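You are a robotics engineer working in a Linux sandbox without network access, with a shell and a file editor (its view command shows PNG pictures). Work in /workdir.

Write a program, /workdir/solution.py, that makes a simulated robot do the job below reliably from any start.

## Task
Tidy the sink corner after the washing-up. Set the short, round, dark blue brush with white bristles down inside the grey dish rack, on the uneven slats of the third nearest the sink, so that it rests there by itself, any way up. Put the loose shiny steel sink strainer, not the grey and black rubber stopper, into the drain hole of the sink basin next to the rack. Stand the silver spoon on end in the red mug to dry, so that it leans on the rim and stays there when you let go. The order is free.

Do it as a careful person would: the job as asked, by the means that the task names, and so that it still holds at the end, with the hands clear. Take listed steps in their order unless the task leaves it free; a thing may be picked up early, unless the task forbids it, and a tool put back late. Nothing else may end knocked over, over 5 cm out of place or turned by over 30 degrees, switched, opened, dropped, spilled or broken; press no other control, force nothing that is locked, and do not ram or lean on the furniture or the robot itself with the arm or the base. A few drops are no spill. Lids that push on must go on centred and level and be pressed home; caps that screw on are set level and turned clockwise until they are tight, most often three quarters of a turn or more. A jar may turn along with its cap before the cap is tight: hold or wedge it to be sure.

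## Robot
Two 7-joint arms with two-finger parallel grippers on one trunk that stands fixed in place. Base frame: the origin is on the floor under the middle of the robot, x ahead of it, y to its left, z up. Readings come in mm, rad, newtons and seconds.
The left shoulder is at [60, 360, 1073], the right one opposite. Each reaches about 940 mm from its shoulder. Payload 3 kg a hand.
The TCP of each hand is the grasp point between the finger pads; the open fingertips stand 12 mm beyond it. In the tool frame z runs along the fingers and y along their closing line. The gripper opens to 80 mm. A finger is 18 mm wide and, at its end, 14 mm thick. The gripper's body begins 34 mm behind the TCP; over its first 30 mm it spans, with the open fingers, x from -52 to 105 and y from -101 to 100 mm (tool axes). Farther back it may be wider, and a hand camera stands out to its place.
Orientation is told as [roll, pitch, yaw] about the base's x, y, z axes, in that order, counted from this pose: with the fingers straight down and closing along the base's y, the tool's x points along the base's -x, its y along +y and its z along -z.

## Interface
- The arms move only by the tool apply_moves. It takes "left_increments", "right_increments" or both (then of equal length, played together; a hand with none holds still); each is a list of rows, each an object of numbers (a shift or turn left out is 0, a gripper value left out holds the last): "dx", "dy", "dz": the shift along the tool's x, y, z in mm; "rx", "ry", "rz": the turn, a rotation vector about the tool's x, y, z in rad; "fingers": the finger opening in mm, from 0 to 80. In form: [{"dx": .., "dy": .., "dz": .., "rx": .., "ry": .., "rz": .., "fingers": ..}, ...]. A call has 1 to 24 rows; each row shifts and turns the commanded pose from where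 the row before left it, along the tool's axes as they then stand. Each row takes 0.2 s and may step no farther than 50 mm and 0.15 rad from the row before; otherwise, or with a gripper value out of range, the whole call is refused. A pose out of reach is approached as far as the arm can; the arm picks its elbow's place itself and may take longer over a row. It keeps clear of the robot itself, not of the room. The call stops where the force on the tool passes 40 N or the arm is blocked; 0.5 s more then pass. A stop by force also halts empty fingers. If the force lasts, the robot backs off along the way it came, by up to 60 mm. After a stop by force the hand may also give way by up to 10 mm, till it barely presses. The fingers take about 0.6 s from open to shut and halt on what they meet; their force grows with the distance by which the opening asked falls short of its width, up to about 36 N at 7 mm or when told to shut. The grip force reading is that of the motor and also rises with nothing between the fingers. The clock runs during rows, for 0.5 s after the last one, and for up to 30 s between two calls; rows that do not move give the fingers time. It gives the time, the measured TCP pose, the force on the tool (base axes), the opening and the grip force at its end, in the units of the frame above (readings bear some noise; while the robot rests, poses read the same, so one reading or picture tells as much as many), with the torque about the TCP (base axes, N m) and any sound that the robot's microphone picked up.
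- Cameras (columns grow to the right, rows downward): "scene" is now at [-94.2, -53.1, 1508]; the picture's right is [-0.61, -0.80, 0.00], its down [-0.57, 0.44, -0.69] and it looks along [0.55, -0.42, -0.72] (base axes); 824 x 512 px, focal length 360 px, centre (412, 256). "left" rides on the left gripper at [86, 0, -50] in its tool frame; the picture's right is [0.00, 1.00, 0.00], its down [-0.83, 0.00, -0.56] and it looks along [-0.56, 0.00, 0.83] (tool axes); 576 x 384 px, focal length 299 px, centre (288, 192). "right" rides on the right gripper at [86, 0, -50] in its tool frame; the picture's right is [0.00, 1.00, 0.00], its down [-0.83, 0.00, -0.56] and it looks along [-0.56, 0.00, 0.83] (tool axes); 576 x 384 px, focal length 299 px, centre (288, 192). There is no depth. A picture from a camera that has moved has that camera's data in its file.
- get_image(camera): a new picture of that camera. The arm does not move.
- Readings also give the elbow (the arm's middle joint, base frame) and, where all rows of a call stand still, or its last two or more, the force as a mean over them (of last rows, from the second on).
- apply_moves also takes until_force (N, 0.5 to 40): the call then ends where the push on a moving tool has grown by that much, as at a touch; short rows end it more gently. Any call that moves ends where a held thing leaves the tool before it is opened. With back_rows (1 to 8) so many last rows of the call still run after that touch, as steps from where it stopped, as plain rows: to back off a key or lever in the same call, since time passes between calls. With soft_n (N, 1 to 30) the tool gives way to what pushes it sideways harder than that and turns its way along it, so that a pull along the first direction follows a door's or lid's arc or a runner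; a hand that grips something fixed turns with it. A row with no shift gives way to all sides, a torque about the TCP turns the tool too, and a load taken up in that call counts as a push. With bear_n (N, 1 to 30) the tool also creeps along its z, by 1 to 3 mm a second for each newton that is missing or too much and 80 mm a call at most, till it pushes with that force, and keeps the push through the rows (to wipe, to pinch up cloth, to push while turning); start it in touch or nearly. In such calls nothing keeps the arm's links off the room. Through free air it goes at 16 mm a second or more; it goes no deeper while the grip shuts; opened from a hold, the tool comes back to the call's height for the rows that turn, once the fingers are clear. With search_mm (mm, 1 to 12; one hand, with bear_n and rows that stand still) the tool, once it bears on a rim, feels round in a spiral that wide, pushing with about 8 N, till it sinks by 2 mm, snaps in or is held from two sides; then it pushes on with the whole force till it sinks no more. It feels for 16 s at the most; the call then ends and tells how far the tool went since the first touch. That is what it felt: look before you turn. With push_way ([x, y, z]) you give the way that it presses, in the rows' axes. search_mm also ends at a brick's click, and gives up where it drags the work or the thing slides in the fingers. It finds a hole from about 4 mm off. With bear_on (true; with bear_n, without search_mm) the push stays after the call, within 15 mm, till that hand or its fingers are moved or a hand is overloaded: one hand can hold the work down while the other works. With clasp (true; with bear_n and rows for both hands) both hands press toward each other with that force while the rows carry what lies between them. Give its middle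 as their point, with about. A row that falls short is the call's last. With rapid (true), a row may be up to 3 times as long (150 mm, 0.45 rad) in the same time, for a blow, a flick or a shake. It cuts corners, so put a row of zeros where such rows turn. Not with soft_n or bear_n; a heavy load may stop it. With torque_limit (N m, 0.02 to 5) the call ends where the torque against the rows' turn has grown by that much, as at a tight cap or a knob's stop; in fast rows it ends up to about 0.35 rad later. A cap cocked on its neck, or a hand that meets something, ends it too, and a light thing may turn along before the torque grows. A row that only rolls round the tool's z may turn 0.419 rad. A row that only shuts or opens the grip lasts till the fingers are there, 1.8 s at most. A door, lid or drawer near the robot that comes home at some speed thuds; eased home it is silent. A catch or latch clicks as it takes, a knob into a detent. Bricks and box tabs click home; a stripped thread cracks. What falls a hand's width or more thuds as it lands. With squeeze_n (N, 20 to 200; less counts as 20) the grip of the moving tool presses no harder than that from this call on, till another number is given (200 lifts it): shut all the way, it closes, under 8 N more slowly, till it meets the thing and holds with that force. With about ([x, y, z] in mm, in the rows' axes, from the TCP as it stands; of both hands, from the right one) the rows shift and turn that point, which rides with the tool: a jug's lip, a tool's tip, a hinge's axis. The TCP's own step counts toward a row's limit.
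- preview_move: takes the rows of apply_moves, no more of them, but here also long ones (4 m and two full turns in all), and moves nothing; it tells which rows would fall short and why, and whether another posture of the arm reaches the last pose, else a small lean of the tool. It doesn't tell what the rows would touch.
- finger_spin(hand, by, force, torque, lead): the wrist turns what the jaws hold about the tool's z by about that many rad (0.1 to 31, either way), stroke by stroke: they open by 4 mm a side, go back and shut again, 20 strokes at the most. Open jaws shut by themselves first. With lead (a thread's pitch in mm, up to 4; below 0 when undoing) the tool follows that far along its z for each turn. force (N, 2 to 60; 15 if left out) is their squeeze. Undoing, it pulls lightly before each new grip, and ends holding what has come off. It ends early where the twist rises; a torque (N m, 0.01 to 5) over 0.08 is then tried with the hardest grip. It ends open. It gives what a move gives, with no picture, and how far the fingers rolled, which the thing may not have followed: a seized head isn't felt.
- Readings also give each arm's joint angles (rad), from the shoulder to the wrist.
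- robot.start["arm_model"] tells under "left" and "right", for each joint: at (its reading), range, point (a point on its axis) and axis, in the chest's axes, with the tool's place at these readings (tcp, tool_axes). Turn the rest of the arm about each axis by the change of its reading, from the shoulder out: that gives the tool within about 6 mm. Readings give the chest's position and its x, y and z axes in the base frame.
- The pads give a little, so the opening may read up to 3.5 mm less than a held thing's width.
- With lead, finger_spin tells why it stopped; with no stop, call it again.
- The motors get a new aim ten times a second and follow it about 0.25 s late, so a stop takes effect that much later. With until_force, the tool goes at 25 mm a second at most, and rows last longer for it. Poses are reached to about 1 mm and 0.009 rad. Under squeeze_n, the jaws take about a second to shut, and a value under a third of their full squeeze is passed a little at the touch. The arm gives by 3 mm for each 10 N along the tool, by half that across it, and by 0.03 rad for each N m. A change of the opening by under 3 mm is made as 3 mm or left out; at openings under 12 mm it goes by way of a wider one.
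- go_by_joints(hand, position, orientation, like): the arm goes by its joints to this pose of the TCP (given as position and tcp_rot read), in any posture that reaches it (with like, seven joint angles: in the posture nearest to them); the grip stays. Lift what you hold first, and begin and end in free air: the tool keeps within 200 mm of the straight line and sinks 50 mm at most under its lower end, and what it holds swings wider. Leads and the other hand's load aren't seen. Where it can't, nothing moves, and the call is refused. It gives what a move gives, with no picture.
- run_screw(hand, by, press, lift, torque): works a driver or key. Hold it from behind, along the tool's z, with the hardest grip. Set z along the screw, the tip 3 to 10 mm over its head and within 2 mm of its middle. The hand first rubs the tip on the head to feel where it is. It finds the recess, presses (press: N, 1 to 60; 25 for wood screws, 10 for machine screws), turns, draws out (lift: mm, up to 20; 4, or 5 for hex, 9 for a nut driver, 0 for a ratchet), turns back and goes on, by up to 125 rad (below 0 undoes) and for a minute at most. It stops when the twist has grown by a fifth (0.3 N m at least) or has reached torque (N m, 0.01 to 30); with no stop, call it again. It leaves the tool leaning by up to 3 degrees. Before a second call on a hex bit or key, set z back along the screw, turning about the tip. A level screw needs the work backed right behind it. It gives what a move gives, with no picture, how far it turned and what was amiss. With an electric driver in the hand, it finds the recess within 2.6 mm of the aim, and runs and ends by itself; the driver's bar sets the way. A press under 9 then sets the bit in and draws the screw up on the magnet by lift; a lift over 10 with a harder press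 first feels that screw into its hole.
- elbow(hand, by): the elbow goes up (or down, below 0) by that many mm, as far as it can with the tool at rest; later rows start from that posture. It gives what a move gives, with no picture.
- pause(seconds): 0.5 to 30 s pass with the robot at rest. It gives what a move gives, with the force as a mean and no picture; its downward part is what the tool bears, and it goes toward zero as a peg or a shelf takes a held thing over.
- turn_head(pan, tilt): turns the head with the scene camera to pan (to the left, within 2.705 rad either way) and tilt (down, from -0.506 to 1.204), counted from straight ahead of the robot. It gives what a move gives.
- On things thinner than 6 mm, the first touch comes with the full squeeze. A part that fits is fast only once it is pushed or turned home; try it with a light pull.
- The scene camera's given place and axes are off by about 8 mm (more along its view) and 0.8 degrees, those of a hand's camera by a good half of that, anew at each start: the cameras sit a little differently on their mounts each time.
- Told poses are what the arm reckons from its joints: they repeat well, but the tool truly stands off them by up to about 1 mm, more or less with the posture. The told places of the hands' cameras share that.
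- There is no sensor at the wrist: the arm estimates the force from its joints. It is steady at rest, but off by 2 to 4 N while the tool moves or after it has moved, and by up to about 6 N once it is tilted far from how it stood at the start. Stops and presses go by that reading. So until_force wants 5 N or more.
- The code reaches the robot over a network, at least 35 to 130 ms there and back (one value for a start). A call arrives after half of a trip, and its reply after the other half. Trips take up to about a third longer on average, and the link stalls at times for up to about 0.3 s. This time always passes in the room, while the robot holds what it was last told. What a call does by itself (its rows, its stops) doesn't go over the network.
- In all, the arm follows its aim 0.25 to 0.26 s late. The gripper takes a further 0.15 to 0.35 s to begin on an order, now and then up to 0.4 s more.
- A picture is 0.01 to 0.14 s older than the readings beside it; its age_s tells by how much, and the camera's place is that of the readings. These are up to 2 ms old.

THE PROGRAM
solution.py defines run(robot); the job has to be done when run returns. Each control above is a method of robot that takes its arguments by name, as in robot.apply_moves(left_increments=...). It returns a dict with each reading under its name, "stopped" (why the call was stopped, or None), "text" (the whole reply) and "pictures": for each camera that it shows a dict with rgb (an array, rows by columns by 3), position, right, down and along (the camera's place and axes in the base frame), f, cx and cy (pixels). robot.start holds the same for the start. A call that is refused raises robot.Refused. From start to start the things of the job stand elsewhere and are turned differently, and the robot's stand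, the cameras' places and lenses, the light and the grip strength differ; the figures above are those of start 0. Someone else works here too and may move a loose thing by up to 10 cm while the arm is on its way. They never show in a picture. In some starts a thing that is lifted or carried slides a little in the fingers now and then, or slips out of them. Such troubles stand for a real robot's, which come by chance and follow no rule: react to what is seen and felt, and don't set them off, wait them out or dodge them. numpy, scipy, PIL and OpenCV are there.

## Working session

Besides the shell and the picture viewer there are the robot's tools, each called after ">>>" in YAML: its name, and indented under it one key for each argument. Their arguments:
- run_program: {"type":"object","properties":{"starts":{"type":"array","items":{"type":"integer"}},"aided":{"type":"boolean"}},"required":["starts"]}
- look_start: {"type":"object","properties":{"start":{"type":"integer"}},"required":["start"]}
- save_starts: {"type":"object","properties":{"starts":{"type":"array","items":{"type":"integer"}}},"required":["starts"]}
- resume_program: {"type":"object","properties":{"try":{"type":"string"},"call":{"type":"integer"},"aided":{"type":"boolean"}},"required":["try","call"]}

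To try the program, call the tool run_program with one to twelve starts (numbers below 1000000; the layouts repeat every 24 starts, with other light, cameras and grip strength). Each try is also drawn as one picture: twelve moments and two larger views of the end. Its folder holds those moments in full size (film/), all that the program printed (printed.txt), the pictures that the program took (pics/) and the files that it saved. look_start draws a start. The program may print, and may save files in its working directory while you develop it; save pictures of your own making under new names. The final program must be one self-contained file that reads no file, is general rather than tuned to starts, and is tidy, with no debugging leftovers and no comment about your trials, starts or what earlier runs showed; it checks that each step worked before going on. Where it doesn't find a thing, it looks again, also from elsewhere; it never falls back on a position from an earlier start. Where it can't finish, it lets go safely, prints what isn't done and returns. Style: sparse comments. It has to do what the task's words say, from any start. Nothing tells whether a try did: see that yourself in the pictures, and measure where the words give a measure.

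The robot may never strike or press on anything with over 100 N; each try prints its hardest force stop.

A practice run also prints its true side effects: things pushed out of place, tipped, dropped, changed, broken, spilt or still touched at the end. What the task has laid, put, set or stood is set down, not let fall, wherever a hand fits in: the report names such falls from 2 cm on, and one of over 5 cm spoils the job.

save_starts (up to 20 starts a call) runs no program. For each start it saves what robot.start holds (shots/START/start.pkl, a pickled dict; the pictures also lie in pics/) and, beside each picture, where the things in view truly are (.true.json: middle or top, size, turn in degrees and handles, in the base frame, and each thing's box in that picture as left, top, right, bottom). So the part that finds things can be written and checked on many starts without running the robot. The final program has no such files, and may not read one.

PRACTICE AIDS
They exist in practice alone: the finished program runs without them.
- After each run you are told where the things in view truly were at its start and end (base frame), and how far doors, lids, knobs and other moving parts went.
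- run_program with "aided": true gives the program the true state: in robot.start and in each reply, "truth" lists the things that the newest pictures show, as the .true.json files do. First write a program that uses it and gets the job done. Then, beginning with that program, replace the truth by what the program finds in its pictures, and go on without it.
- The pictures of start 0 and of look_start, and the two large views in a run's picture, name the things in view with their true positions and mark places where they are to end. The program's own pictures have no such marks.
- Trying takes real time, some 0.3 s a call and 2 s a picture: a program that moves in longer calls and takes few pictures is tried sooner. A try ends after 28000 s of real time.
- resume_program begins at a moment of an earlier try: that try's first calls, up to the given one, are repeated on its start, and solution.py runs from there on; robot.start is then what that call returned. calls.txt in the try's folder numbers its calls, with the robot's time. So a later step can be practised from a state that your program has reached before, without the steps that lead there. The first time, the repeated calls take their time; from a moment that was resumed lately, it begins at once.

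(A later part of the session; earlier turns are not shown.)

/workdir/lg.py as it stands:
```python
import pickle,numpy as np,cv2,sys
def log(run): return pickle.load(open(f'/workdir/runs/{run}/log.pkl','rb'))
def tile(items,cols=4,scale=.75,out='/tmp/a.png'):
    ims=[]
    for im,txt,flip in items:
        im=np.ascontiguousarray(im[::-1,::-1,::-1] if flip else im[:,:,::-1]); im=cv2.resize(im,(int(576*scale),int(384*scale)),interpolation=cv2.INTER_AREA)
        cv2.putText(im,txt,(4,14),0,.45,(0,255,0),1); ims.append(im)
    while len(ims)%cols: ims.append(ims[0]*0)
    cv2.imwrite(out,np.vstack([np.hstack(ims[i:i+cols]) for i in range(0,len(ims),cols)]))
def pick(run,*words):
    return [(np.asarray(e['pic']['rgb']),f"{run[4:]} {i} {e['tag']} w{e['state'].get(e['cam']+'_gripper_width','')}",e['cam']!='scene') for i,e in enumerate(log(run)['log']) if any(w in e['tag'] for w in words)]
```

```bash
cd /workdir && cat src/c_job.py && cat src/things_aid.py && cat aid2.py
```

```text
# ---------------------------------------------------------------- grasps and set-downs

def chain(p, rot, first, second, lengths):
    """Poses that back away from p, by two lengths along first and two more along second."""
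    a, b, c, d = lengths
    steps = [0 * first, a * first, b * first, b * first + c * second, b * first + (c + d) * second]
    return np.stack([p + step for step in steps], 1), np.repeat(rot[:, None], 5, 1)


ESCAPE = [(-1, 1), (-1, 1), (-0.5, 1)]


def brush_grasp(body, arm, brush):
    """Across the waist, from whatever side is free."""
    axis = brush.rot[:, 2]
    top = across(UP + [1e-3, 0, 0], axis)

    def build(x):
        roll, lean, flip, skew, short, lift = x.T[:6]
        back = apply(turn(axis, roll), top)
        closing = np.cross(axis, back)
        along = -apply(turn(closing, lean), back)
        rot = turn(back, skew) @ tool_frame(along, closing * np.sign(flip)[:, None])
        p = brush.at - 10 * axis + back * short[:, None]
        first = across(-rot[:, :, 2] + UP * lift[:, None], rot[:, :, 1])
        slant = angle(along, -UP) if abs(axis[2]) > 0.7 else lean
        cost = (slant / 18) ** 2 + (skew / 6) ** 2 + (short / 3) ** 2
        return *chain(p, rot, first, unit(first + x[:, 6:]), (15, 45, 25, 25)), cost

    span, lean = (180, 75) if abs(axis[2]) > 0.7 else (55, 50)
    bounds = [(-span, span), (-lean, lean), (-1, 1), (-12, 12), (0, 6), (0, 1), *ESCAPE]
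    return body.choose(arm, bounds, build, BRUSH.opening, ignore=[BRUSH], touch=9, effort=10)


def brush_set_down(body, arm, held):
    """On its side in the middle of the third of the rack nearest the sink."""
    level = aim(held.rot[:, 2], [0, -1, 0])

    def build(x):
        yaw, roll, dx, dy = x.T
        rot = turn(UP, yaw) @ turn([0, 1, 0], roll) @ level
        middle = body.room.rack + np.stack([dx, dy - 98, 0 * dx + SLATS_Z + 29.5], 1)
        cost = (np.sin(np.radians(yaw)) / 0.35) ** 2 + (dx / 60) ** 2 + (dy / 10) ** 2
        cost += (angle(rot[:, :, 2], -UP) / 20) ** 2
        return *chain(middle - apply(rot, held.at), rot, UP, UP, (20, 50, 30, 30)), cost

    bounds = [(-180, 180), (-180, 180), (-80, 60), (-15, 15)]
    return body.choose(arm, bounds, build, BRUSH.opening, touch=5, effort=9)


def strainer_grasp(body, arm, strainer):
    """By the knob, as nearly along the strainer's axis as the room allows."""
    axis = strainer.rot[:, 2]

    def build(x):
        off, about, lift = x.T[:3]
        closing = apply(turn(axis, about), strainer.rot[:, 0])
        back = apply(turn(closing, off), axis)
        short = 2 + 0.15 * np.maximum(np.abs(off) - 55, 0)
        aside = 2 * np.sin(np.radians(off))
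        p = strainer.at + 23.5 * axis + back * short[:, None] + np.cross(back, closing) * aside[:, None]
        first = unit(back + axis * lift[:, None])
        cost = (np.maximum(np.abs(off) - 45, 0) / 5) ** 2 + np.abs(off) / 10
        return *chain(p, tool_frame(-back, closing), first, unit(first + x[:, 3:]), (10, 32, 28, 28)), cost

    bounds = [(-76, 76), (-180, 180), (0, 0.6), *ESCAPE]
    return body.choose(arm, bounds, build, STRAINER.opening, ignore=[STRAINER], touch=12, effort=14, margin=10)


def strainer_set_down(body, arm, held, seat):
    """Upright and down to its seat, or else leaning in the drain so that it can be taken anew."""
    level = aim(held.rot[:, 2], UP)
    hinge = unit(np.cross(-level[:, 2], UP) + [1e-9, 0, 0])
    off = angle(-level[:, 2], UP)

    def build(x):
        yaw, tilt = x.T[:2]
        rot = turn(UP, yaw) @ turn(hinge, tilt) @ level
        p = body.room.drain + UP * (SEATED_Z if seat else LEANING_Z) - apply(rot, held.at)
        cost = np.zeros(len(x)) if seat else ((tilt - 20) / 6) ** 2
        return *chain(p, rot, UP, unit(UP + x[:, 2:] @ np.eye(2, 3)), (20, 50, 35, 35)), cost

    bounds = [(-180, 180), (0, 0 if seat else off), (-0.6, 0.6), (-0.6, 0.6)]
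    return body.choose(arm, bounds, build, STRAINER.opening, touch=30, effort=9, margin=8)


def spoon_grasp(body, arm, spoon, flip):
    """By the edges of the handle, the fingers pointing toward the bowl."""
    ahead = unit(flat(spoon.rot[:, 0]))
    floor = body.room.support(spoon.at)

    def build(x):
        place, tilt, roll = x.T
        side = apply(turn(ahead, roll), np.cross(UP, ahead))
        along = apply(turn(side, -tilt), np.cross(side, ahead))
        rot = tool_frame(along, side * flip)
        low = np.abs(rot[:, 2]) @ [9, SPOON.opening / 2 + 10, 12]
        p = flat(spoon.at + ahead * place[:, None] - 8 * along) + UP * (floor + low + 1)[:, None]
        cost = ((place + 32) / 6) ** 2 + ((tilt - 32) / 9) ** 2 + (roll / 4) ** 2
        return *chain(p, rot, UP, UP, (15, 50, 30, 30)), cost

    bounds = [(-42, -18), (0, 42), (-15, 15)]
    return body.choose(arm, bounds, build, SPOON.opening, ignore=[SPOON], touch=9, effort=7, margin=8)


def spoon_set_down(body, arm, held, mug):
    """Bowl down at one side of the mug's floor, the handle just short of the rim across from it."""
    def build(x):
        yaw, spin, lean = x.T
        out, up = heading(yaw), heading(yaw, lean)
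        face = apply(turn(up, spin), across(-out, up))
        rot = np.stack([-up, np.cross(up, face), face], -1) @ held.rot.T
        tip = flat(mug.at) - 14 * out + UP * (MUG_FLOOR_Z + 1)
        p = tip - apply(rot, held.at + held.rot @ SPOON_TIP)
        cost = ((lean - 22) / 5) ** 2 + (np.sin(np.radians(spin)) / 0.6) ** 2 + (spin / 130) ** 2
        return *chain(p, rot, up, UP, (20, 60, 35, 35)), cost

    return body.choose(arm, [(-180, 180), (-180, 180), (10, 22)], build, SPOON.opening, effort=8)
Pose = namedtuple("Pose", "at rot")
SEATED_Z=735.; LEANING_Z=755.; SPOON_TIP=np.array([94.5,0,3])
class Thing:
    def __init__(s,name,drums,balls,opening,widths): s.name,s.drums,s.balls,s.opening,s.widths=name,drums,np.array(balls,float),opening,widths
    def solids(s,p): return [(p.at+p.rot@m,p.rot@a,r,h) for m,a,r,h in s.drums]
BRUSH=Thing('palm brush',[((0,0,-5),UP,31,50)],[(0,0,s,32) for s in (-28,0,22)],74,(50,64))
STRAINER=Thing('basket strainer',[((0,0,8),UP,40,15),((0,0,0),UP,8,28)],[(0,0,8,41),(0,0,-22,8)],28,(10,19))
SPOON=Thing('spoon',[((0,0,0),(1,0,0),10,95),((64,0,0),UP,30,8)],[(s,0,0,r) for s,r in ((-88,10),(-60,8),(0,10),(30,12),(55,21),(75,21))],24,(4,14))
MUG=Thing('mug',[((0,0,0),UP,40,48),((56,0,5),(0,1,0),30,8)],[],0,None)
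import sys,pickle,time
for f in ('a_motion','things_aid','c_job'): exec(open(f'/workdir/src/{f}.py').read())
np.set_printoptions(suppress=True,precision=1,linewidth=150)
class Job:
    def __init__(s,robot):
        s.body=b=Body(robot); s.T={}; s.log=[]; s.poses={}; s.up(robot.start); s.R,s.L=b.arms['right'],b.arms['left']
        b.room=Room(s.T['basket drain hole_top']['top']); s.D=b.room.drain
    def up(s,r):
        T={t['name']+('' if 'centre' in t else '_top'):t for t in r['truth']}; s.T.update(T); return T
    def shot(s,cam,tag):
        r=s.body.call('get_image',camera=cam); T=s.up(r)
        s.log.append(dict(tag=tag,cam=cam,pic=r['pictures'][cam],truth=T,known=dict(s.T),state={k:v for k,v in s.body.state.items() if k.startswith(('left_','right_'))}))
    def true(s,th):
        t=s.T[th.name]; C=np.array(t['centre'])
        if th is BRUSH:
            a=heading(t['yaw']-90) if 60<t['tilt']<120 else UP*(-1 if t['tilt']<60 else 1)
            bt=s.T.get('brush soap button')
            if bt and 40<np.linalg.norm(C-bt['centre'])<55: a=unit(C-bt['centre'])
            elif 60<t['tilt']<120 and a[1]>0: a=heading(t['yaw']+90)
            return Pose(C,aim(UP,a))
        if th is STRAINER: return Pose(C,aim(UP,unit(np.array(t['handles'][0])-C)))
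        if th is MUG: return Pose(C-18.5*heading(t['yaw']),turn(UP,t['yaw']))
        return Pose(C,turn(UP,t['yaw'])@turn([1,0,0],180. if t['tilt']>150 else 0.))
    def note(s,th):
        s.poses[th]=p=s.true(th); s.body.room.things[th]=th.solids(p); return p
    def park(s,arm):
        b=s.body; sg=1 if arm.side=='left' else -1
        def build(x):
            p=x[:,:3]*[1,sg,1]; rot=turn(UP,x[:,3])@TOOL_DOWN
            return p[:,None],rot[:,None],((x[:,:3]-[280,600,1200])**2).sum(1)/100**2+(x[:,3]/60)**2
        head=np.array([-94,-53,1508.])
        b.approach(b.choose(arm,[(150,420),(450,800),(1120,1320),(-90,90)],build,80,margin=50,effort=5,sights=[(head,s.D+v) for v in ([0,-100,760],[260,-60,940],[-170,650,910])]))
    def view(s,arm,target,distance,way,tag,seen=()):
        b=s.body
        def build(x):
            yaw,tilt,roll,far=x.T; back=heading(yaw,tilt)
            rot=turn(back,roll)@aim(CAMERA_ALONG,-back); eye=target+back*far[:,None]
            line=target+back[:,None]*(far[:,None]*np.linspace(.3,1,6))[...,None]
            cost=(angle(back,way)/22)**2+((far-distance)/25)**2+(np.maximum(25-b.room.gap(line).min(1),0)/6)**2
            for o in seen: cost+=(np.maximum(40-angle(back,o),0)/7)**2
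            return (eye-rot@CAMERA_AT)[:,None],rot[:,None],cost
        pl=b.choose(arm,[(-180,180),(0,65),(-180,180),(distance*.8,distance*1.5)],build,80,margin=30,stay=1.2)
        if not pl: print('no view',tag); return UP
        b.approach(pl); s.shot(arm.side,tag); return heading(*pl.x[:2])
    def views(s,arm,target,distance,n,tag,way=UP):
        seen=[]
        for i in range(n): seen.append(s.view(arm,target,distance,way,tag,seen))
    def locate(s,th,arm):
        s.body.grip(arm,80)
        for k in range(3):
            p=s.note(th); s.views(arm,p.at,190 if th is not SPOON else 240,2,'find '+th.name,unit(UP+(p.rot[:,2] if th is STRAINER else 0)))
            q=s.note(th)
            if np.linalg.norm(p.at-q.at)<20: return q
            print('MOVED in locate',th.name,p.at-s.D,q.at-s.D,s.body.state['t'])
    def check(s,th,arm,tag):
        s.shot(arm.side,tag+' '+th.name); p=s.true(th)
        if np.linalg.norm(p.at-s.poses[th].at)>3:
            print('MOVED',tag,th.name,s.poses[th].at-s.D,p.at-s.D,s.T[th.name]['yaw'],s.T[th.name]['tilt'],s.body.state['t']); raise Trouble('moved')
    def held(s,th,arm,tag,old=None):
        s.shot(arm.side,tag+' '+th.name); p,R=s.body.pose(arm); t=s.true(th); h=Pose(R.T@(t.at-p),R.T@t.rot)
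        if th is SPOON and old: h=Pose(h.at,old.rot)
        if old and (np.linalg.norm(h.at-old.at)>2.5 or angle(h.rot[:,2],old.rot[:,2])>5): print('SLID',tag,th.name,old.at,h.at,angle(h.rot[:,2],old.rot[:,2]).round(),s.body.width(arm),s.body.state['t'])
        if not th.widths[0]<s.body.width(arm)<th.widths[1]: raise Trouble(f'lost {s.body.width(arm)}')
        arm.load=np.c_[h.at+th.balls[:,:3]@h.rot.T,th.balls[:,3]]; return h
    def pick(s,th,pl):
        b=s.body; arm=pl.arm; pl.cost>15 and print('pick',th.name,arm.side,pl.x[:4],round(pl.gap,1),round(pl.cost,1))
        b.grip(arm,th.opening); b.approach(pl); s.check(th,arm,'outer')
        try:
            b.move(arm,pl.poses[3:1:-1],step=15); s.check(th,arm,'near')
            goal=pl.poses[0] if th is not SPOON else (pl.poses[0][0]-5*UP,pl.poses[0][1])
            hit=b.move(arm,[pl.poses[1],goal],step=4,touch=6)
            if hit and np.linalg.norm(b.pose(arm)[0]-pl.poses[0][0])>3: print('touch',b.pose(arm)[0]-pl.poses[0][0])
            if th is SPOON: b.shift(arm,UP*1)
            b.grip(arm,0,squeeze_n=40); h=s.held(th,arm,'grip'); del b.room.things[th]
            b.shift(arm,UP*12,step=10); b.move(arm,pl.poses[2:],step=15)
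        except Trouble:
            b.grip(arm,th.opening); arm.load=np.zeros((0,4)); b.move(arm,pl.poses[2:],step=15); raise
        return s.held(th,arm,'lifted',h)
    def put(s,th,arm,h,planner):
        b=s.body
        for k in range(3):
            pl=planner(h); pl.cost>8 and print('put',th.name,pl.x[:4],round(pl.gap,1),round(pl.cost,1)); b.approach(pl); m=s.poses[MUG].at
            if th is SPOON: s.shot('scene','over mug'); s.note(MUG)
            h2=s.held(th,arm,'over',h); same=np.linalg.norm(h2.at-h.at)<2.5 and np.linalg.norm(m-s.poses[MUG].at)<3; h=h2
            if same: break
            print('again',m-s.D,s.poses[MUG].at-s.D)
        b.move(arm,pl.poses[3:1:-1],step=15); s.held(th,arm,'low',h)
        p,rot=pl.poses[0]; hit=b.move(arm,[pl.poses[1],(p+8*unit(p-pl.poses[1][0]),rot)],step=4,touch=6); np.linalg.norm(b.pose(arm)[0]-p)>3 and print('down',hit,b.pose(arm)[0]-p)
        b.grip(arm,th.opening); arm.load=np.zeros((0,4)); s.shot(arm.side,'let go '+th.name); s.note(th)
        if th is SPOON: p,rot=b.pose(arm); b.shift(arm,-rot[:,2]*30); b.shift(arm,UP*30)
        else: b.move(arm,pl.poses[1:])
        s.shot(arm.side,'left '+th.name); t=s.T[th.name]; print('result',np.array(t['centre'])-s.D,t['tilt']); s.note(th)
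    def brush(s):
        p=s.locate(BRUSH,s.R)
        if np.abs(p.at-s.D-[110,363,970]).max()<70: return True
        h=s.pick(BRUSH,brush_grasp(s.body,s.R,p)); s.put(BRUSH,s.R,h,lambda h:brush_set_down(s.body,s.R,h))
    def strainer(s):
        p=s.locate(STRAINER,s.R)
        if p.at[2]<740: return True
        h=s.pick(STRAINER,strainer_grasp(s.body,s.R,p))
        s.put(STRAINER,s.R,h,lambda h:strainer_set_down(s.body,s.R,h,angle(h.rot[:,2],-UP)<25))
    def spoon(s):
        b=s.body; p=s.note(SPOON)
        if p.at[2]>980: s.views(s.L,p.at,240,2,'done spoon'); return True
        s.park(s.R); p=s.locate(SPOON,s.L); s.note(MUG); s.views(s.L,s.poses[MUG].at,220,2,'find mug'); m=s.note(MUG); p=s.note(SPOON); s.park(s.L)
        opts=[]
        for arm in (s.L,s.R):
            for flip in (1,-1):
                g=spoon_grasp(b,arm,p,flip)
                if not g: continue
                at,R=g.poses[0]; d=spoon_set_down(b,arm,Pose(R.T@(p.at-at),R.T@p.rot),m)
                if d: opts.append((g.cost+d.cost,g))
        g=min(opts,key=lambda o:o[0])[1]
        h=s.pick(SPOON,g); s.put(SPOON,g.arm,h,lambda h:spoon_set_down(b,g.arm,h,s.poses[MUG]))
        if g.arm is s.R: s.park(s.R)
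def run(robot):
    j=Job(robot); b=j.body
    try:
        for th in (BRUSH,STRAINER,SPOON,MUG):
            if th.name in j.T: j.note(th)
        rows={}
        for arm in (j.L,j.R):
            p,rot=b.pose(arm); sg=1 if arm is j.L else -1
            a=np.array([300,p[1],1250.]); c=np.array([280,sg*600,1220.])
            rows[arm.side+'_increments']=[dict(zip(('dx','dy','dz'),(rot.T@d/n).tolist())) for d,n in ((a-p,9),(c-a,15)) for _ in range(n)]
        r=b.call('apply_moves',**rows); print(r['stopped'],b.pose(j.L)[0],b.pose(j.R)[0])
        j.shot('scene','first')
        for pan in (-.9,-.5,-.1): b.call('turn_head',pan=pan,tilt=.7); j.shot('scene','pan')
        for v in ([0,0,850],[-100,400,910]):
            w=j.D+v-[-94,-53,1508]; b.call('turn_head',pan=float(np.arctan2(w[1],w[0])),tilt=float(np.arctan2(-w[2],np.hypot(*w[:2])))); j.shot('scene','survey')
        for th in (SPOON,MUG):
            if th.name in j.T: j.note(th)
        for arm in (j.L,j.R):
            seen=[]
            for y,far in ((400,300),(490,210),(570,300)): seen.append(j.view(arm,j.D+[-170,y,910],far,UP,'counter',seen))
            if arm is j.L: j.park(arm)
        j.views(j.R,j.D+[105,420,960],330,1,'rack')
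        j.views(j.R,j.D+[0,0,750],230,2,'drain')
        j.views(j.R,j.D+[220,0,930],340,2,'back')
        for th in (BRUSH,STRAINER,SPOON,MUG): j.note(th)
        for step in (j.brush,j.strainer,j.spoon):
            for k in range(5):
                try:
                    if step(): break
                except Trouble as e:
                    print('TROUBLE',step.__name__,str(e)[:150],b.state['t'])
                    for arm in (j.R,j.L):
                        if len(arm.load): arm.load=np.zeros((0,4)); j.shot(arm.side,'lost'); j.shot('scene','lost'); print({k:(np.array(j.T[k]['centre'])-j.D,j.T[k]['tilt']) for k in ('palm brush','basket strainer','spoon')})
        j.park(j.L); j.shot('scene','end')
    finally:
        pickle.dump(dict(log=j.log,D=j.D),open('log.pkl','wb'))
```

```bash
cd /workdir && cat vt.py && for f in t10.py t12.py t15.py off.py; do echo "=== $f"; cat $f; done
```

```text
import sys,pickle,time,glob,os
DEBUG=[]
for f in ('a_motion','b_vision','things'): exec(open(f'/workdir/src/{f}.py').read())
from lg import log,tile
np.set_printoptions(suppress=True,precision=1,linewidth=170)
ALL=sorted(r for r in (os.path.basename(os.path.dirname(f)) for f in glob.glob('/workdir/runs/*/log.pkl')) if '014'<=r)
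RUNS=[r for r in ALL if '016'<=r<'017']
def data(e): return {k:(np.array(v) if isinstance(v,list) else v) for k,v in e['pic'].items()}
def mounts(run,L):
    f=f'/workdir/runs/{run}/mount.pkl'
    if os.path.exists(f): return pickle.load(open(f,'rb'))
    D=L['D']; m={'scene':np.zeros(6)}
    for c in ('right','left'): m[c]=mount_offset([Picture(data(e)) for e in L['log'] if e['tag']=='counter' and e['cam']==c],D+[-160,480,0])
    pickle.dump(m,open(f,'wb')); return m
def pics(L,m,f): return [(Picture(data(e),m[e['cam']] if m[e['cam']] is not None else np.zeros(6),finger_corners(*toolpose(e),e['state'][e['cam']+'_gripper_width']) if e['cam']!='scene' else ()),e) for e in L['log'] if f(e)]
def toolpose(e):
    s=e['state']; c=e['cam']; return np.array(s[c+'_position']),Rotation.from_euler('xyz',s[c+'_tcp_rot']).as_matrix()@TOOL_DOWN
def true(name,T):
    t=T[name]; C=np.array(t['centre'])
    if name=='palm brush':
        a=heading(t['yaw']-90) if 60<t['tilt']<120 else UP*(-1 if t['tilt']<60 else 1)
        bt=T.get('brush soap button')
        if bt and 40<np.linalg.norm(C-bt['centre'])<55: a=unit(C-bt['centre'])
        return Pose(C,aim(UP,a))
    if name=='basket strainer': return Pose(C,aim(UP,unit(np.array(t['handles'][0])-C)))
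    if name=='mug': return Pose(C-18.5*heading(t['yaw']),turn(UP,t['yaw']))
    return Pose(C,turn(UP,t['yaw'])@turn([1,0,0],180. if t['tilt']>150 else 0.))
def overlay(P,shape,pose,half=70,size=288,g=.6,txt=''):
    uv=P.project(pose.at); z=(pose.at-P.eye)@P.axes[:,2]; s=size/(2*half*P.f/max(z,60))
    M=np.array([[-s,0,size/2+s*(uv[0]-.5)],[0,-s,size/2+s*(uv[1]-.5)]])
    rgb=np.asarray(P.data['rgb']); im=cv2.warpAffine((255*np.clip(rgb[:,:,::-1]/np.percentile(rgb,99),0,1)**g).astype(np.uint8),M,(size,size),flags=cv2.INTER_CUBIC)
    for _,f,look in shape.seen(P.eye,pose.at[None],pose.rot[None],True):
        for p in (P.project(pose.at+look.points@f[0].T)-.5)@M[:,:2].T+M[:,2]:
            if 0<=p[0]<size-1 and 0<=p[1]<size-1: im[int(round(p[1])),int(round(p[0]))]=(0,255,0)
    cv2.putText(im,txt,(3,12),0,.4,(0,255,255),1)
    return im
def sheet(ims,cols=6):
    ims=list(ims)
    while len(ims)%cols: ims.append(ims[0]*0)
    cv2.imwrite('/tmp/a.png',np.vstack([np.hstack(ims[i:i+cols]) for i in range(0,len(ims),cols)]))
=== t10.py
exec(open('/workdir/vt.py').read())
TH={'palm brush':BRUSH,'basket strainer':STRAINER,'spoon':SPOON,'mug':MUG}
R={}
def indrain(D):
    at=(spread_out(D,12,4)[:,None]+UP*np.arange(735,761,5)[:,None]).reshape(-1,3)
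    rot=aim(UP,np.vstack([heading(np.arange(0,360,360/max(t*.36,1)),t) for t in (0.1,11,22,33,44)]))
    return np.repeat(at,len(rot),0),np.tile(rot,(len(at),1,1))
for run in RUNS:
    L=log(run); m=mounts(run,L); D=L['D']; room=Room(D)
    if sys.argv[1]=='scene':
        g=spread_out(D+[20,320,0],(330,545),7); g[:,2]=room.support(g); g=g[np.linalg.norm(flat(g-D),axis=1)>70]
        PE=pics(L,m,lambda e:e['tag']=='survey')[1:]; P=[p for p,e in PE]
        for name,th in TH.items():
            T=true(name,L['log'][20]['known'] if name!='palm brush' else PE[0][1]['known']); T=true(name,PE[0][1]['known'])
            c=[refine(th.shape,P,q,th.play,reaches=(5,3,2)) for q in shortlist(th.shape,P,*th.resting(g),5,4)]
            d=[np.linalg.norm(f.at-T.at) for f in c]
            r=R.setdefault(name,([],[])); r[0].append(max([f.score for f,o in zip(c,d) if o<40],default=0)); r[1].append(max([f.score for f,o in zip(c,d) if o>50],default=0))
        PE=pics(L,m,lambda e:e['tag']=='over mug')[:1]; P=[p for p,e in PE]; T=true('mug',PE[0][1]['known'])
        c=[refine(MUG.shape,P,q,MUG.play,reaches=(5,3,2)) for q in shortlist(MUG.shape,P,*MUG.resting(spread_out(T.at,130,6)+UP*910),3,4)]; d=[np.linalg.norm(f.at-T.at) for f in c]
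        r=R.setdefault('over',([],[])); r[0].append(max([f.score for f,o in zip(c,d) if o<40],default=0)); r[1].append(max([f.score for f,o in zip(c,d) if o>50],default=0))
    else:
        PE=pics(L,m,lambda e:e['tag']=='drain')+pics(L,m,lambda e:e['tag']=='find basket strainer')[2:]
        for k in range(0,len(PE),2):
            P=[p for p,e in PE[k:k+2]]; T=true('basket strainer',PE[k][1]['known']); t=time.time()
            f=max([refine(STRAINER_SHAPE,P,q,STRAINER.play*.6,reaches=(2,1,.5)) for q in shortlist(STRAINER_SHAPE,P,*indrain(D),6,2)],key=lambda f:f.score)
            print(run[9:],T.at[2],(f.at-T.at).round(1) if k else f.at-D,angle(f.rot[:,2],T.rot[:,2]).round(),round(f.score,2),end=' | ')
        print(round(time.time()-t,1))
for k,(a,b) in R.items(): print(k,'true',np.int32(np.array(a)*100) if max(a) else '-','false',np.int32(np.array(b)*100))
=== t12.py
exec(open('/workdir/vt.py').read())
name=sys.argv[1]; th={'basket strainer':STRAINER,'spoon':SPOON}[name]; ims=[]
def inhand(th,P,p,R,h):
    x=np.array(list(itertools.product(np.arange(-9,10,1.5),np.arange(-9,10,1.5),np.arange(-48,49,6.) if th is STRAINER else np.arange(-30,31,1.5))))
    sw=turn([0,1,0],x[:,2]); at=p+(apply(sw,h.at)+np.c_[x[:,0],0*x[:,0],x[:,1]])@R.T; rot=R@sw@h.rot
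    s=match(th.shape,[P],at,rot,1.2)-PEN*((x/[6,6,20])**2).sum(1); i=s.argmax()
    f=refine(th.shape,[P],Pose(at[i],rot[i]),np.array([1,1,1,2,1,2]),R,reaches=(1.2,.7))
    return f,x[i]
PEN=float(sys.argv[2])
for run in RUNS:
    L=log(run); m=mounts(run,L); out=''
    for P,e in pics(L,m,lambda e:e['tag'] in [t+' '+name for t in ('grip','lifted','over','low')]):
        p,R=toolpose(e); T=true(name,e['known'])
        if e['tag'][0]=='g': h=Pose(R.T@(T.at-p),R.T@T.rot); out+='\n  ' +('B' if h.rot[0,0]>0 else 'T')
        f,x=inhand(th,P,p,R,h)
        ax,tr=(f.rot[:,2],T.rot[:,2]) if th is STRAINER else (f.rot[:,0],T.at-e['known']['spoon']['handles'][0])
        out+=f" {e['tag'][:2]} {np.int32((f.rot.T@(f.at-T.at)).round()).tolist()} {angle(ax,tr):.0f}d {f.score:.2f} s{x[2]:.0f}|"
        if e['tag'][:2]in('ov','li'): 
            ims.append(overlay(P,th.shape,f,60,txt=run[9:]))
    print(run[9:],out.strip())
sheet(ims[:18],6)
=== t15.py
exec(open('/workdir/vt.py').read())
ims=[]
def best(shape,P,at,rot,play,n,reach,reaches): 
    fs=sorted([refine(shape,P,q,np.array(play),reaches=reaches) for q in shortlist(shape,P,at,rot,n,reach)],key=lambda f:-f.score); return fs
def eye(at): return at,np.tile(np.eye(3),(len(at),1,1))
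for run in RUNS:
    L=log(run); m=mounts(run,L); D=L['D']; room=Room(D); print(run[9:],end=' ')
    fs=best(KITCHEN_SHAPE,[p for p,e in pics(L,m,lambda e:e['tag']=='first')],*eye(spread_out([600,-350,0],(300,600),10)+UP*910),[20,20,15,1,1,1],4,12,(12,6,3)); print('K',(fs[0].at-D).round(),round(fs[0].score,2),[round(float(f.score),2) for f in fs if np.linalg.norm(f.at-fs[0].at)>40][:1],end=' ')
    fs=best(RACK_SHAPE,[p for p,e in pics(L,m,lambda e:e['tag']=='rack')],*eye(spread_out(room.rack,100,4)),[3,3,1,0,0,2],4,2.5,(3,1.5,.8)); print('R',(fs[0].at-room.rack).round(),round(fs[0].score,2),[round(float(f.score),2) for f in fs if np.linalg.norm(f.at-fs[0].at)>8][:1],end=' ')
    for tag in ('drain','back'):
        at=spread_out(D,45,3)+UP*745; sh=Outline([(a-UP*745,b,c) for a,b,c in [DRAIN_SHAPE.look[:3]]])
        fs=best(sh,[p for p,e in pics(L,m,lambda e:e['tag']==tag)],*eye(at),[2,2,1,0,0,0],3,2,(2,1,.5)); print('D',(fs[0].at-D)[:2],round(fs[0].score,2),end=' ')
    PE=pics(L,m,lambda e:e['tag']=='find mug')[-2:]; P=[p for p,e in PE]; M=true('mug',PE[0][1]['known']); f=refine(MUG.shape,P,M,MUG.play)
    ya=np.arange(0,360,6.); s=match(HANDLE_SHAPE,P,np.tile(f.at,(60,1)),turn(UP,ya),3); print('M',round(f.score,2),angle(heading(ya[s.argmax()]),M.rot[:,0]).round(),s.max().round(2),end=' ')
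    PE=pics(L,m,lambda e:e['tag']=='done spoon')[-2:]; P2=[p for p,e in PE]; T=true('spoon',PE[0][1]['known'])
    yaw,spin,lean,off=np.array(list(itertools.product(range(0,360,6),range(0,360,90),(30,34,38),(22,26,30,34)))).T
    up=heading(yaw,lean); face=apply(turn(up,spin),across(-heading(yaw),up)); rot=np.stack([-up,np.cross(up,face),face],-1); at=flat(f.at)+heading(yaw)*off[:,None]+UP*993
    for sh in (SPOON_SHAPE,Outline([trace(np.array(SPOON_SIDE[:8])*[1,s,1],4) for s in (1,-1)])):
        g=best(sh,P2,at,rot,[3,3,3,5,5,5],4,2.5,(2.5,1.2,.7))[0]; g0=best(sh,P,at,rot,[3,3,3,5,5,5],4,2.5,(2.5,1.2,.7))[0]
        print('S',np.linalg.norm(g.at-T.at).round(),round(g.score,2),'/',round(g0.score,2),end=' ')
    print(); ims+=[overlay(p,sh,g,110) for p in P2]
sheet(ims[:12],6)
=== off.py
exec(open('/workdir/aid2.py').read())
class Fake: pass
def body(D=(509,-349),s=7):
    f=Fake(); f.start=pickle.load(open(f'/workdir/shots/{s}/start.pkl','rb')); b=Body(f)
    b.state['left_joint angles']=[-0.093, -0.815, -0.405, 2.388, -0.29, 1.529, -0.15]
    b.state['right_joint angles']=[0.086, -0.9, 0.026, 2.5, 0.017, 1.538, 0.105]
    b.room=Room([*D,0]); return b
STANDS=[(559,-549),(509,-499),(559,-199),(509,-599),(659,-299),(609,-349),(509,-349),(509,-549),(559,-399),(509,-449),(559,-499),(659,-399)]
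```

```bash
cd /workdir && for f in t8.py t9.py t11.py t13.py t14.py; do echo "=== $f"; cat $f; done; ls runs | head -80
```

```text
=== t8.py
exec(open('/workdir/vt.py').read())
DOG,GAIN=.9,1.7; ims=[]; th=STRAINER
for run in RUNS[:5]:
    L=log(run); m=mounts(run,L); D=L['D']; room=Room(D)
    g=spread_out(D+[220,0,0],(120,200),6); g[:,2]=room.support(g)
    PE=pics(L,m,lambda e:e['tag']=='back'); P=[p for p,e in PE]; T=true('basket strainer',PE[-1][1]['known'])
    f=refine(th.shape,P,T,th.play); s=shortlist(th.shape,P,*th.resting(g),4,3.5); c=max([refine(th.shape,P,q,th.play) for q in s],key=lambda f:f.score)
    print(f.at-T.at,[match(th.shape,P,f.at[None],f.rot[None],r).ravel().round(2).tolist() for r in (5,3.5,2,1,.5)],c.at-D,round(c.score,2),match(th.shape,P,s[0].at[None],s[0].rot[None],3.5).ravel().round(2).tolist())
    ims+=[overlay(p,th.shape,x,65) for x in (f,c) for p in P]
sheet(ims[:12],4)
=== t9.py
exec(open('/workdir/vt.py').read())
ims=[]
for run in RUNS[:3]:
    L=log(run); m=mounts(run,L)
    for tag in ('lifted palm brush','lifted basket strainer','over basket strainer','lifted spoon'):
        for P,e in pics(L,m,lambda e:e['tag']==tag)[-1:]:
            im=np.asarray(P.data['rgb'])[:,:,::-1].copy(); c,_=cv2.findContours((1-P.free).astype(np.uint8),0,1); cv2.drawContours(im,c,-1,(0,255,0),1); ims.append(cv2.resize(im,None,fx=.7,fy=.7,interpolation=cv2.INTER_AREA))
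sheet(ims,4)
=== t11.py
exec(open('/workdir/vt.py').read())
TH={'palm brush':BRUSH,'basket strainer':STRAINER,'spoon':SPOON}
for name,th in TH.items():
  for tag in ('outer','near'):
    a=[];b=[];d=[]
    for run in RUNS:
        L=log(run); m=mounts(run,L)
        for P,e in pics(L,m,lambda e:e['tag']==tag+' '+name):
            T=true(name,e['known']); f=refine(th.shape,[P],T,th.play*.3,reaches=(1.5,.8)); a.append(f.score); d.append(np.linalg.norm(f.at-T.at))
            b.append(max(refine(th.shape,[P],Pose(T.at+heading(rng.uniform(0,360))*rng.uniform(15,80),T.rot),th.play*.3,reaches=(1.5,.8)).score for _ in range(4)))
    print(name,tag,np.int32(np.array(a)*100),'moved',np.int32(np.sort(b)[-4:]*100),'dist',np.sort(d)[-3:])
=== t13.py
exec(open('/workdir/vt.py').read())
for run in ALL:
    L=log(run); out=''; 
    for e in L['log']:
        w=e['tag'].split(' ',1)
        if w[0] in('grip','lifted','over','low') and w[1]!='mug':
            p,R=toolpose(e); T=true(w[1],e['known']); g=T.at+(23.5*T.rot[:,2] if 'str' in w[1] else 0); h=R.T@(g-p); ax=R.T@(T.rot[:,2] if 'spoon'!=w[1] else unit(T.at-e['known']['spoon']['handles'][0]))
            if w[0]=='grip': h0,a0=h,ax; out+=f" | {w[1][-5:]} z{h[2]:.0f}" if 'str' in w[1] else f" | {w[1][-5:]}"
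            elif np.linalg.norm(h-h0)>2.2 or angle(ax,a0)>7: out+=f" {w[0][:3]}{np.int32((h-h0).round()[[0,2]]).tolist()}{angle(ax,a0):.0f}d"; h0,a0=h,ax
    print(run[9:],out)
=== t14.py
exec(open('/workdir/vt.py').read())
ims=[]; th=SPOON
for run in RUNS:
    L=log(run); m=mounts(run,L); D=L['D']
    i=[k for k,e in enumerate(L['log']) if e['tag']=='over mug'][-1]; es,eh=L['log'][i:i+2]; eg=[e for e in L['log'][:i] if e['tag']=='grip spoon'][-1]
    S=pics(L,m,lambda e:e is es)[0][0]; H=pics(L,m,lambda e:e is eh)[0][0]
    M=true('mug',es['known']); f=max([refine(MUG.shape,[S],q,MUG.play,reaches=(5,3,1.5)) for q in shortlist(MUG.shape,[S],*MUG.resting(spread_out(M.at,60,6)+UP*910),2,4)],key=lambda f:f.score)
    S.eye=S.eye+M.at-f.at
    p,R=toolpose(eg); T=true('spoon',eg['known']); h=Pose(R.T@(T.at-p),R.T@T.rot); p,R=toolpose(eh); T=true('spoon',eh['known'])
    x=np.array(list(itertools.product(np.arange(-9,10,1.5),np.arange(-9,10,1.5),np.arange(-30,31,1.5))))
    sw=turn([0,1,0],x[:,2]); at=p+(apply(sw,h.at)+np.c_[x[:,0],0*x[:,0],x[:,1]])@R.T; rot=R@sw@h.rot
    s1=match(th.shape,[H],at,rot,1.2); s2=match(th.shape,[S],at,rot,3); pen=.03*((x/[6,6,20])**2).sum(1)
    print(run[9:],'view vs y',angle(S.eye-p,R[:,1]).round(),end=' ')
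    for s in (s1,s2,s1+s2):
        k=(s-pen).argmax(); print(x[k],np.int32((rot[k].T@(at[k]-T.at)).round()),round(s[k],2),end=' | ')
    print()
    ims.append(overlay(S,th.shape,Pose(at[k],rot[k]),200,400,txt=run[9:]))
sheet(ims,4)
003_start2
004_start7
005_start7
006_start4
007_start7
008_start7
009_start7
010_start7
011_start7
012_start4
013_start4
014_start0
014_start5
015_start1
015_start14
015_start2
015_start23
015_start3
015_start5
015_start6
015_start9
016_start24
016_start27
016_start28
016_start31
016_start32
016_start35
016_start38
016_start47
```

View /workdir/start0/pics/000_scene.png

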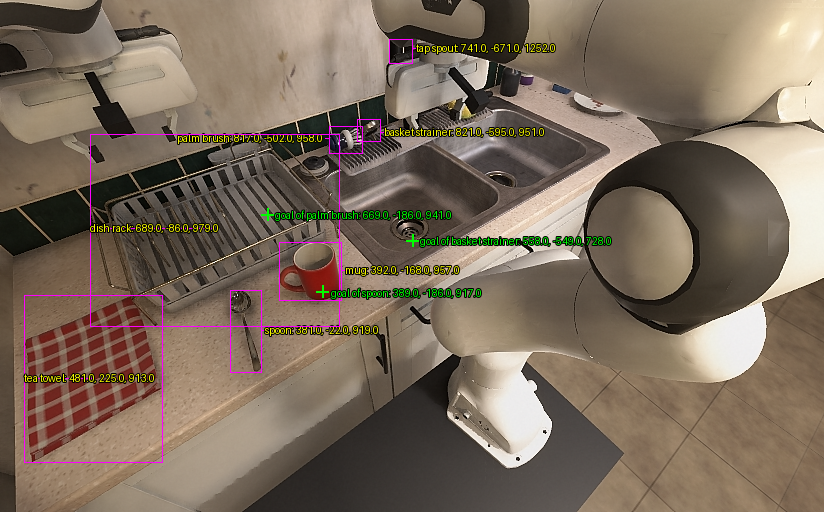

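```bash
cd /workdir && for f in t6.py t7.py lg.py; do echo "=== $f"; cat $f; done; grep -h "pick\|put\|SLID\|MOVED\|TROUBLE" runs/016*/printed.txt | cut -c1-170 | head -60
```

```text
=== t6.py
exec(open('/workdir/vt.py').read())
TH={'palm brush':BRUSH,'basket strainer':STRAINER,'spoon':SPOON,'mug':MUG}
for run in RUNS:
    L=log(run); m=mounts(run,L); D=L['D']; room=Room(D)
    PE=pics(L,m,lambda e:e['tag'] in('counter','rack','drain','back') and e['cam']=='right')
    P=[p for p,e in PE if e['tag']!='drain']; at=spread_out(room.rack,100,4)
    fs=[refine(RACK_SHAPE,P,p,np.array([3,3,1,0,0,2])) for p in shortlist(RACK_SHAPE,P,at,np.tile(np.eye(3),(len(at),1,1)),3,2.5)]
    print(run,'rack',[((f.at-room.rack).round().tolist(),round(float(f.score),2)) for f in fs])
    g=spread_out(D+[20,320,0],(300,545),7); g[:,2]=room.support(g)
    for name,th in TH.items():
        t=time.time(); T=true(name,PE[-1][1]['known']); c=[]
        for p,e in PE:
            sel=g[p.shows(g+UP*20,15)&(np.linalg.norm(g-p.eye,axis=1)<520)]
            if len(sel): c+=[refine(th.shape,[p],q,th.play,reaches=(3,1.2)) for q in shortlist(th.shape,[p],*th.resting(sel),2)]
        ok=[np.linalg.norm(f.at-T.at)<15 for f in c]
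        print('   ',name,'true',np.round(sorted([f.score for f,o in zip(c,ok) if o])[::-1],2).tolist(),'false',[(round(float(f.score),2),(f.at-D).round().tolist()) for f in sorted([f for f,o in zip(c,ok) if not o],key=lambda f:-f.score)[:1]],round(time.time()-t,1))
=== t7.py
exec(open('/workdir/vt.py').read())
tags=sys.argv[1].split(',')
TH={'palm brush':BRUSH,'basket strainer':STRAINER,'spoon':SPOON,'mug':MUG,'disposer stopper':STOPPER}
R={}
for run in RUNS:
    L=log(run); m=mounts(run,L); D=L['D']; room=Room(D)
    g=spread_out(D+[20,320,0],(300,545),6); g[:,2]=room.support(g); g=g[np.linalg.norm(flat(g-D),axis=1)>70]
    for tag in tags:
        PE=pics(L,m,lambda e:e['tag']==tag)[:3 if tag=='counter' else 2]; P=[p for p,e in PE]
        sel=g[sum(p.shows(g+UP*20,15)&(np.linalg.norm(g-p.eye,axis=1)<520) for p in P)>=2]
        for name,th in TH.items():
            T=true(name,PE[-1][1]['known']) if th is not STOPPER else Pose(D+[233,173,930],0)
            c=[refine(th.shape,P,q,th.play) for q in shortlist(th.shape,P,*th.resting(sel[np.linalg.norm(flat(sel-D-[233,173,0]),axis=1)>(50 if th is not STOPPER else -1)]),5,3.5)]
            ok=[np.linalg.norm(f.at-T.at)<12 for f in c]
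            r=R.setdefault((tag,name),([],[])); r[0].append(max([f.score for f,o in zip(c,ok) if o],default=0)); r[1].append(max([f.score for f,o in zip(c,ok) if np.linalg.norm(f.at-T.at)>30],default=0))
for k,(a,b) in R.items(): print(k,'true',np.int32(np.array(a)*100) if max(a) else '-','false',np.int32(np.array(b)*100))
=== lg.py
import pickle,numpy as np,cv2,sys
def log(run): return pickle.load(open(f'/workdir/runs/{run}/log.pkl','rb'))
def tile(items,cols=4,scale=.75,out='/tmp/a.png'):
    ims=[]
    for im,txt,flip in items:
        im=np.ascontiguousarray(im[::-1,::-1,::-1] if flip else im[:,:,::-1]); im=cv2.resize(im,(int(576*scale),int(384*scale)),interpolation=cv2.INTER_AREA)
        cv2.putText(im,txt,(4,14),0,.45,(0,255,0),1); ims.append(im)
    while len(ims)%cols: ims.append(ims[0]*0)
    cv2.imwrite(out,np.vstack([np.hstack(ims[i:i+cols]) for i in range(0,len(ims),cols)]))
def pick(run,*words):
    return [(np.asarray(e['pic']['rgb']),f"{run[4:]} {i} {e['tag']} w{e['state'].get(e['cam']+'_gripper_width','')}",e['cam']!='scene') for i,e in enumerate(log(run)['log']) if any(w in e['tag'] for w in words)]
MOVED near spoon [-177.  527.  919.] [-169.  572.  919.] -4.0 5 259.9
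TROUBLE spoon moved 263.2
pick basket strainer right [  76.  -124.6    0.1   -0. ] 2.8 57.5
SLID over palm brush [-10.4   3.1   3.2] [-11.6   0.1  15.6] 2.0 44.5 77.1
TROUBLE brush lost 44.5 77.1
MOVED in locate palm brush [ 104.  362. 1068.] [ 79. 353. 970.] 84.5
SLID lifted palm brush [10.8 -0.6  4.8] [10.5 -0.3  7.6] 0.0 57.1 75.2
SLID over palm brush [10.5 -0.3  7.6] [ 8.5  0.1 15.9] 2.0 56.7 80.7
TROUBLE spoon stopped in row 8 (left hand): the held thing left the tool; the commanded pose is now the measured one 265.6
MOVED in locate spoon [-217.  588.  919.] [-198.  579.  919.] 271.5
SLID lifted spoon [27.9 -0.3 24.1] [26.1 -0.4 26.2] 0.0 9.4 304.9
SLID low spoon [26.   0.5 28.4] [22.8 -0.2 24.1] 0.0 8.8 312.2
pick basket strainer right [-69.1  63.5   0.1  -0.3] 10.2 33.2
```

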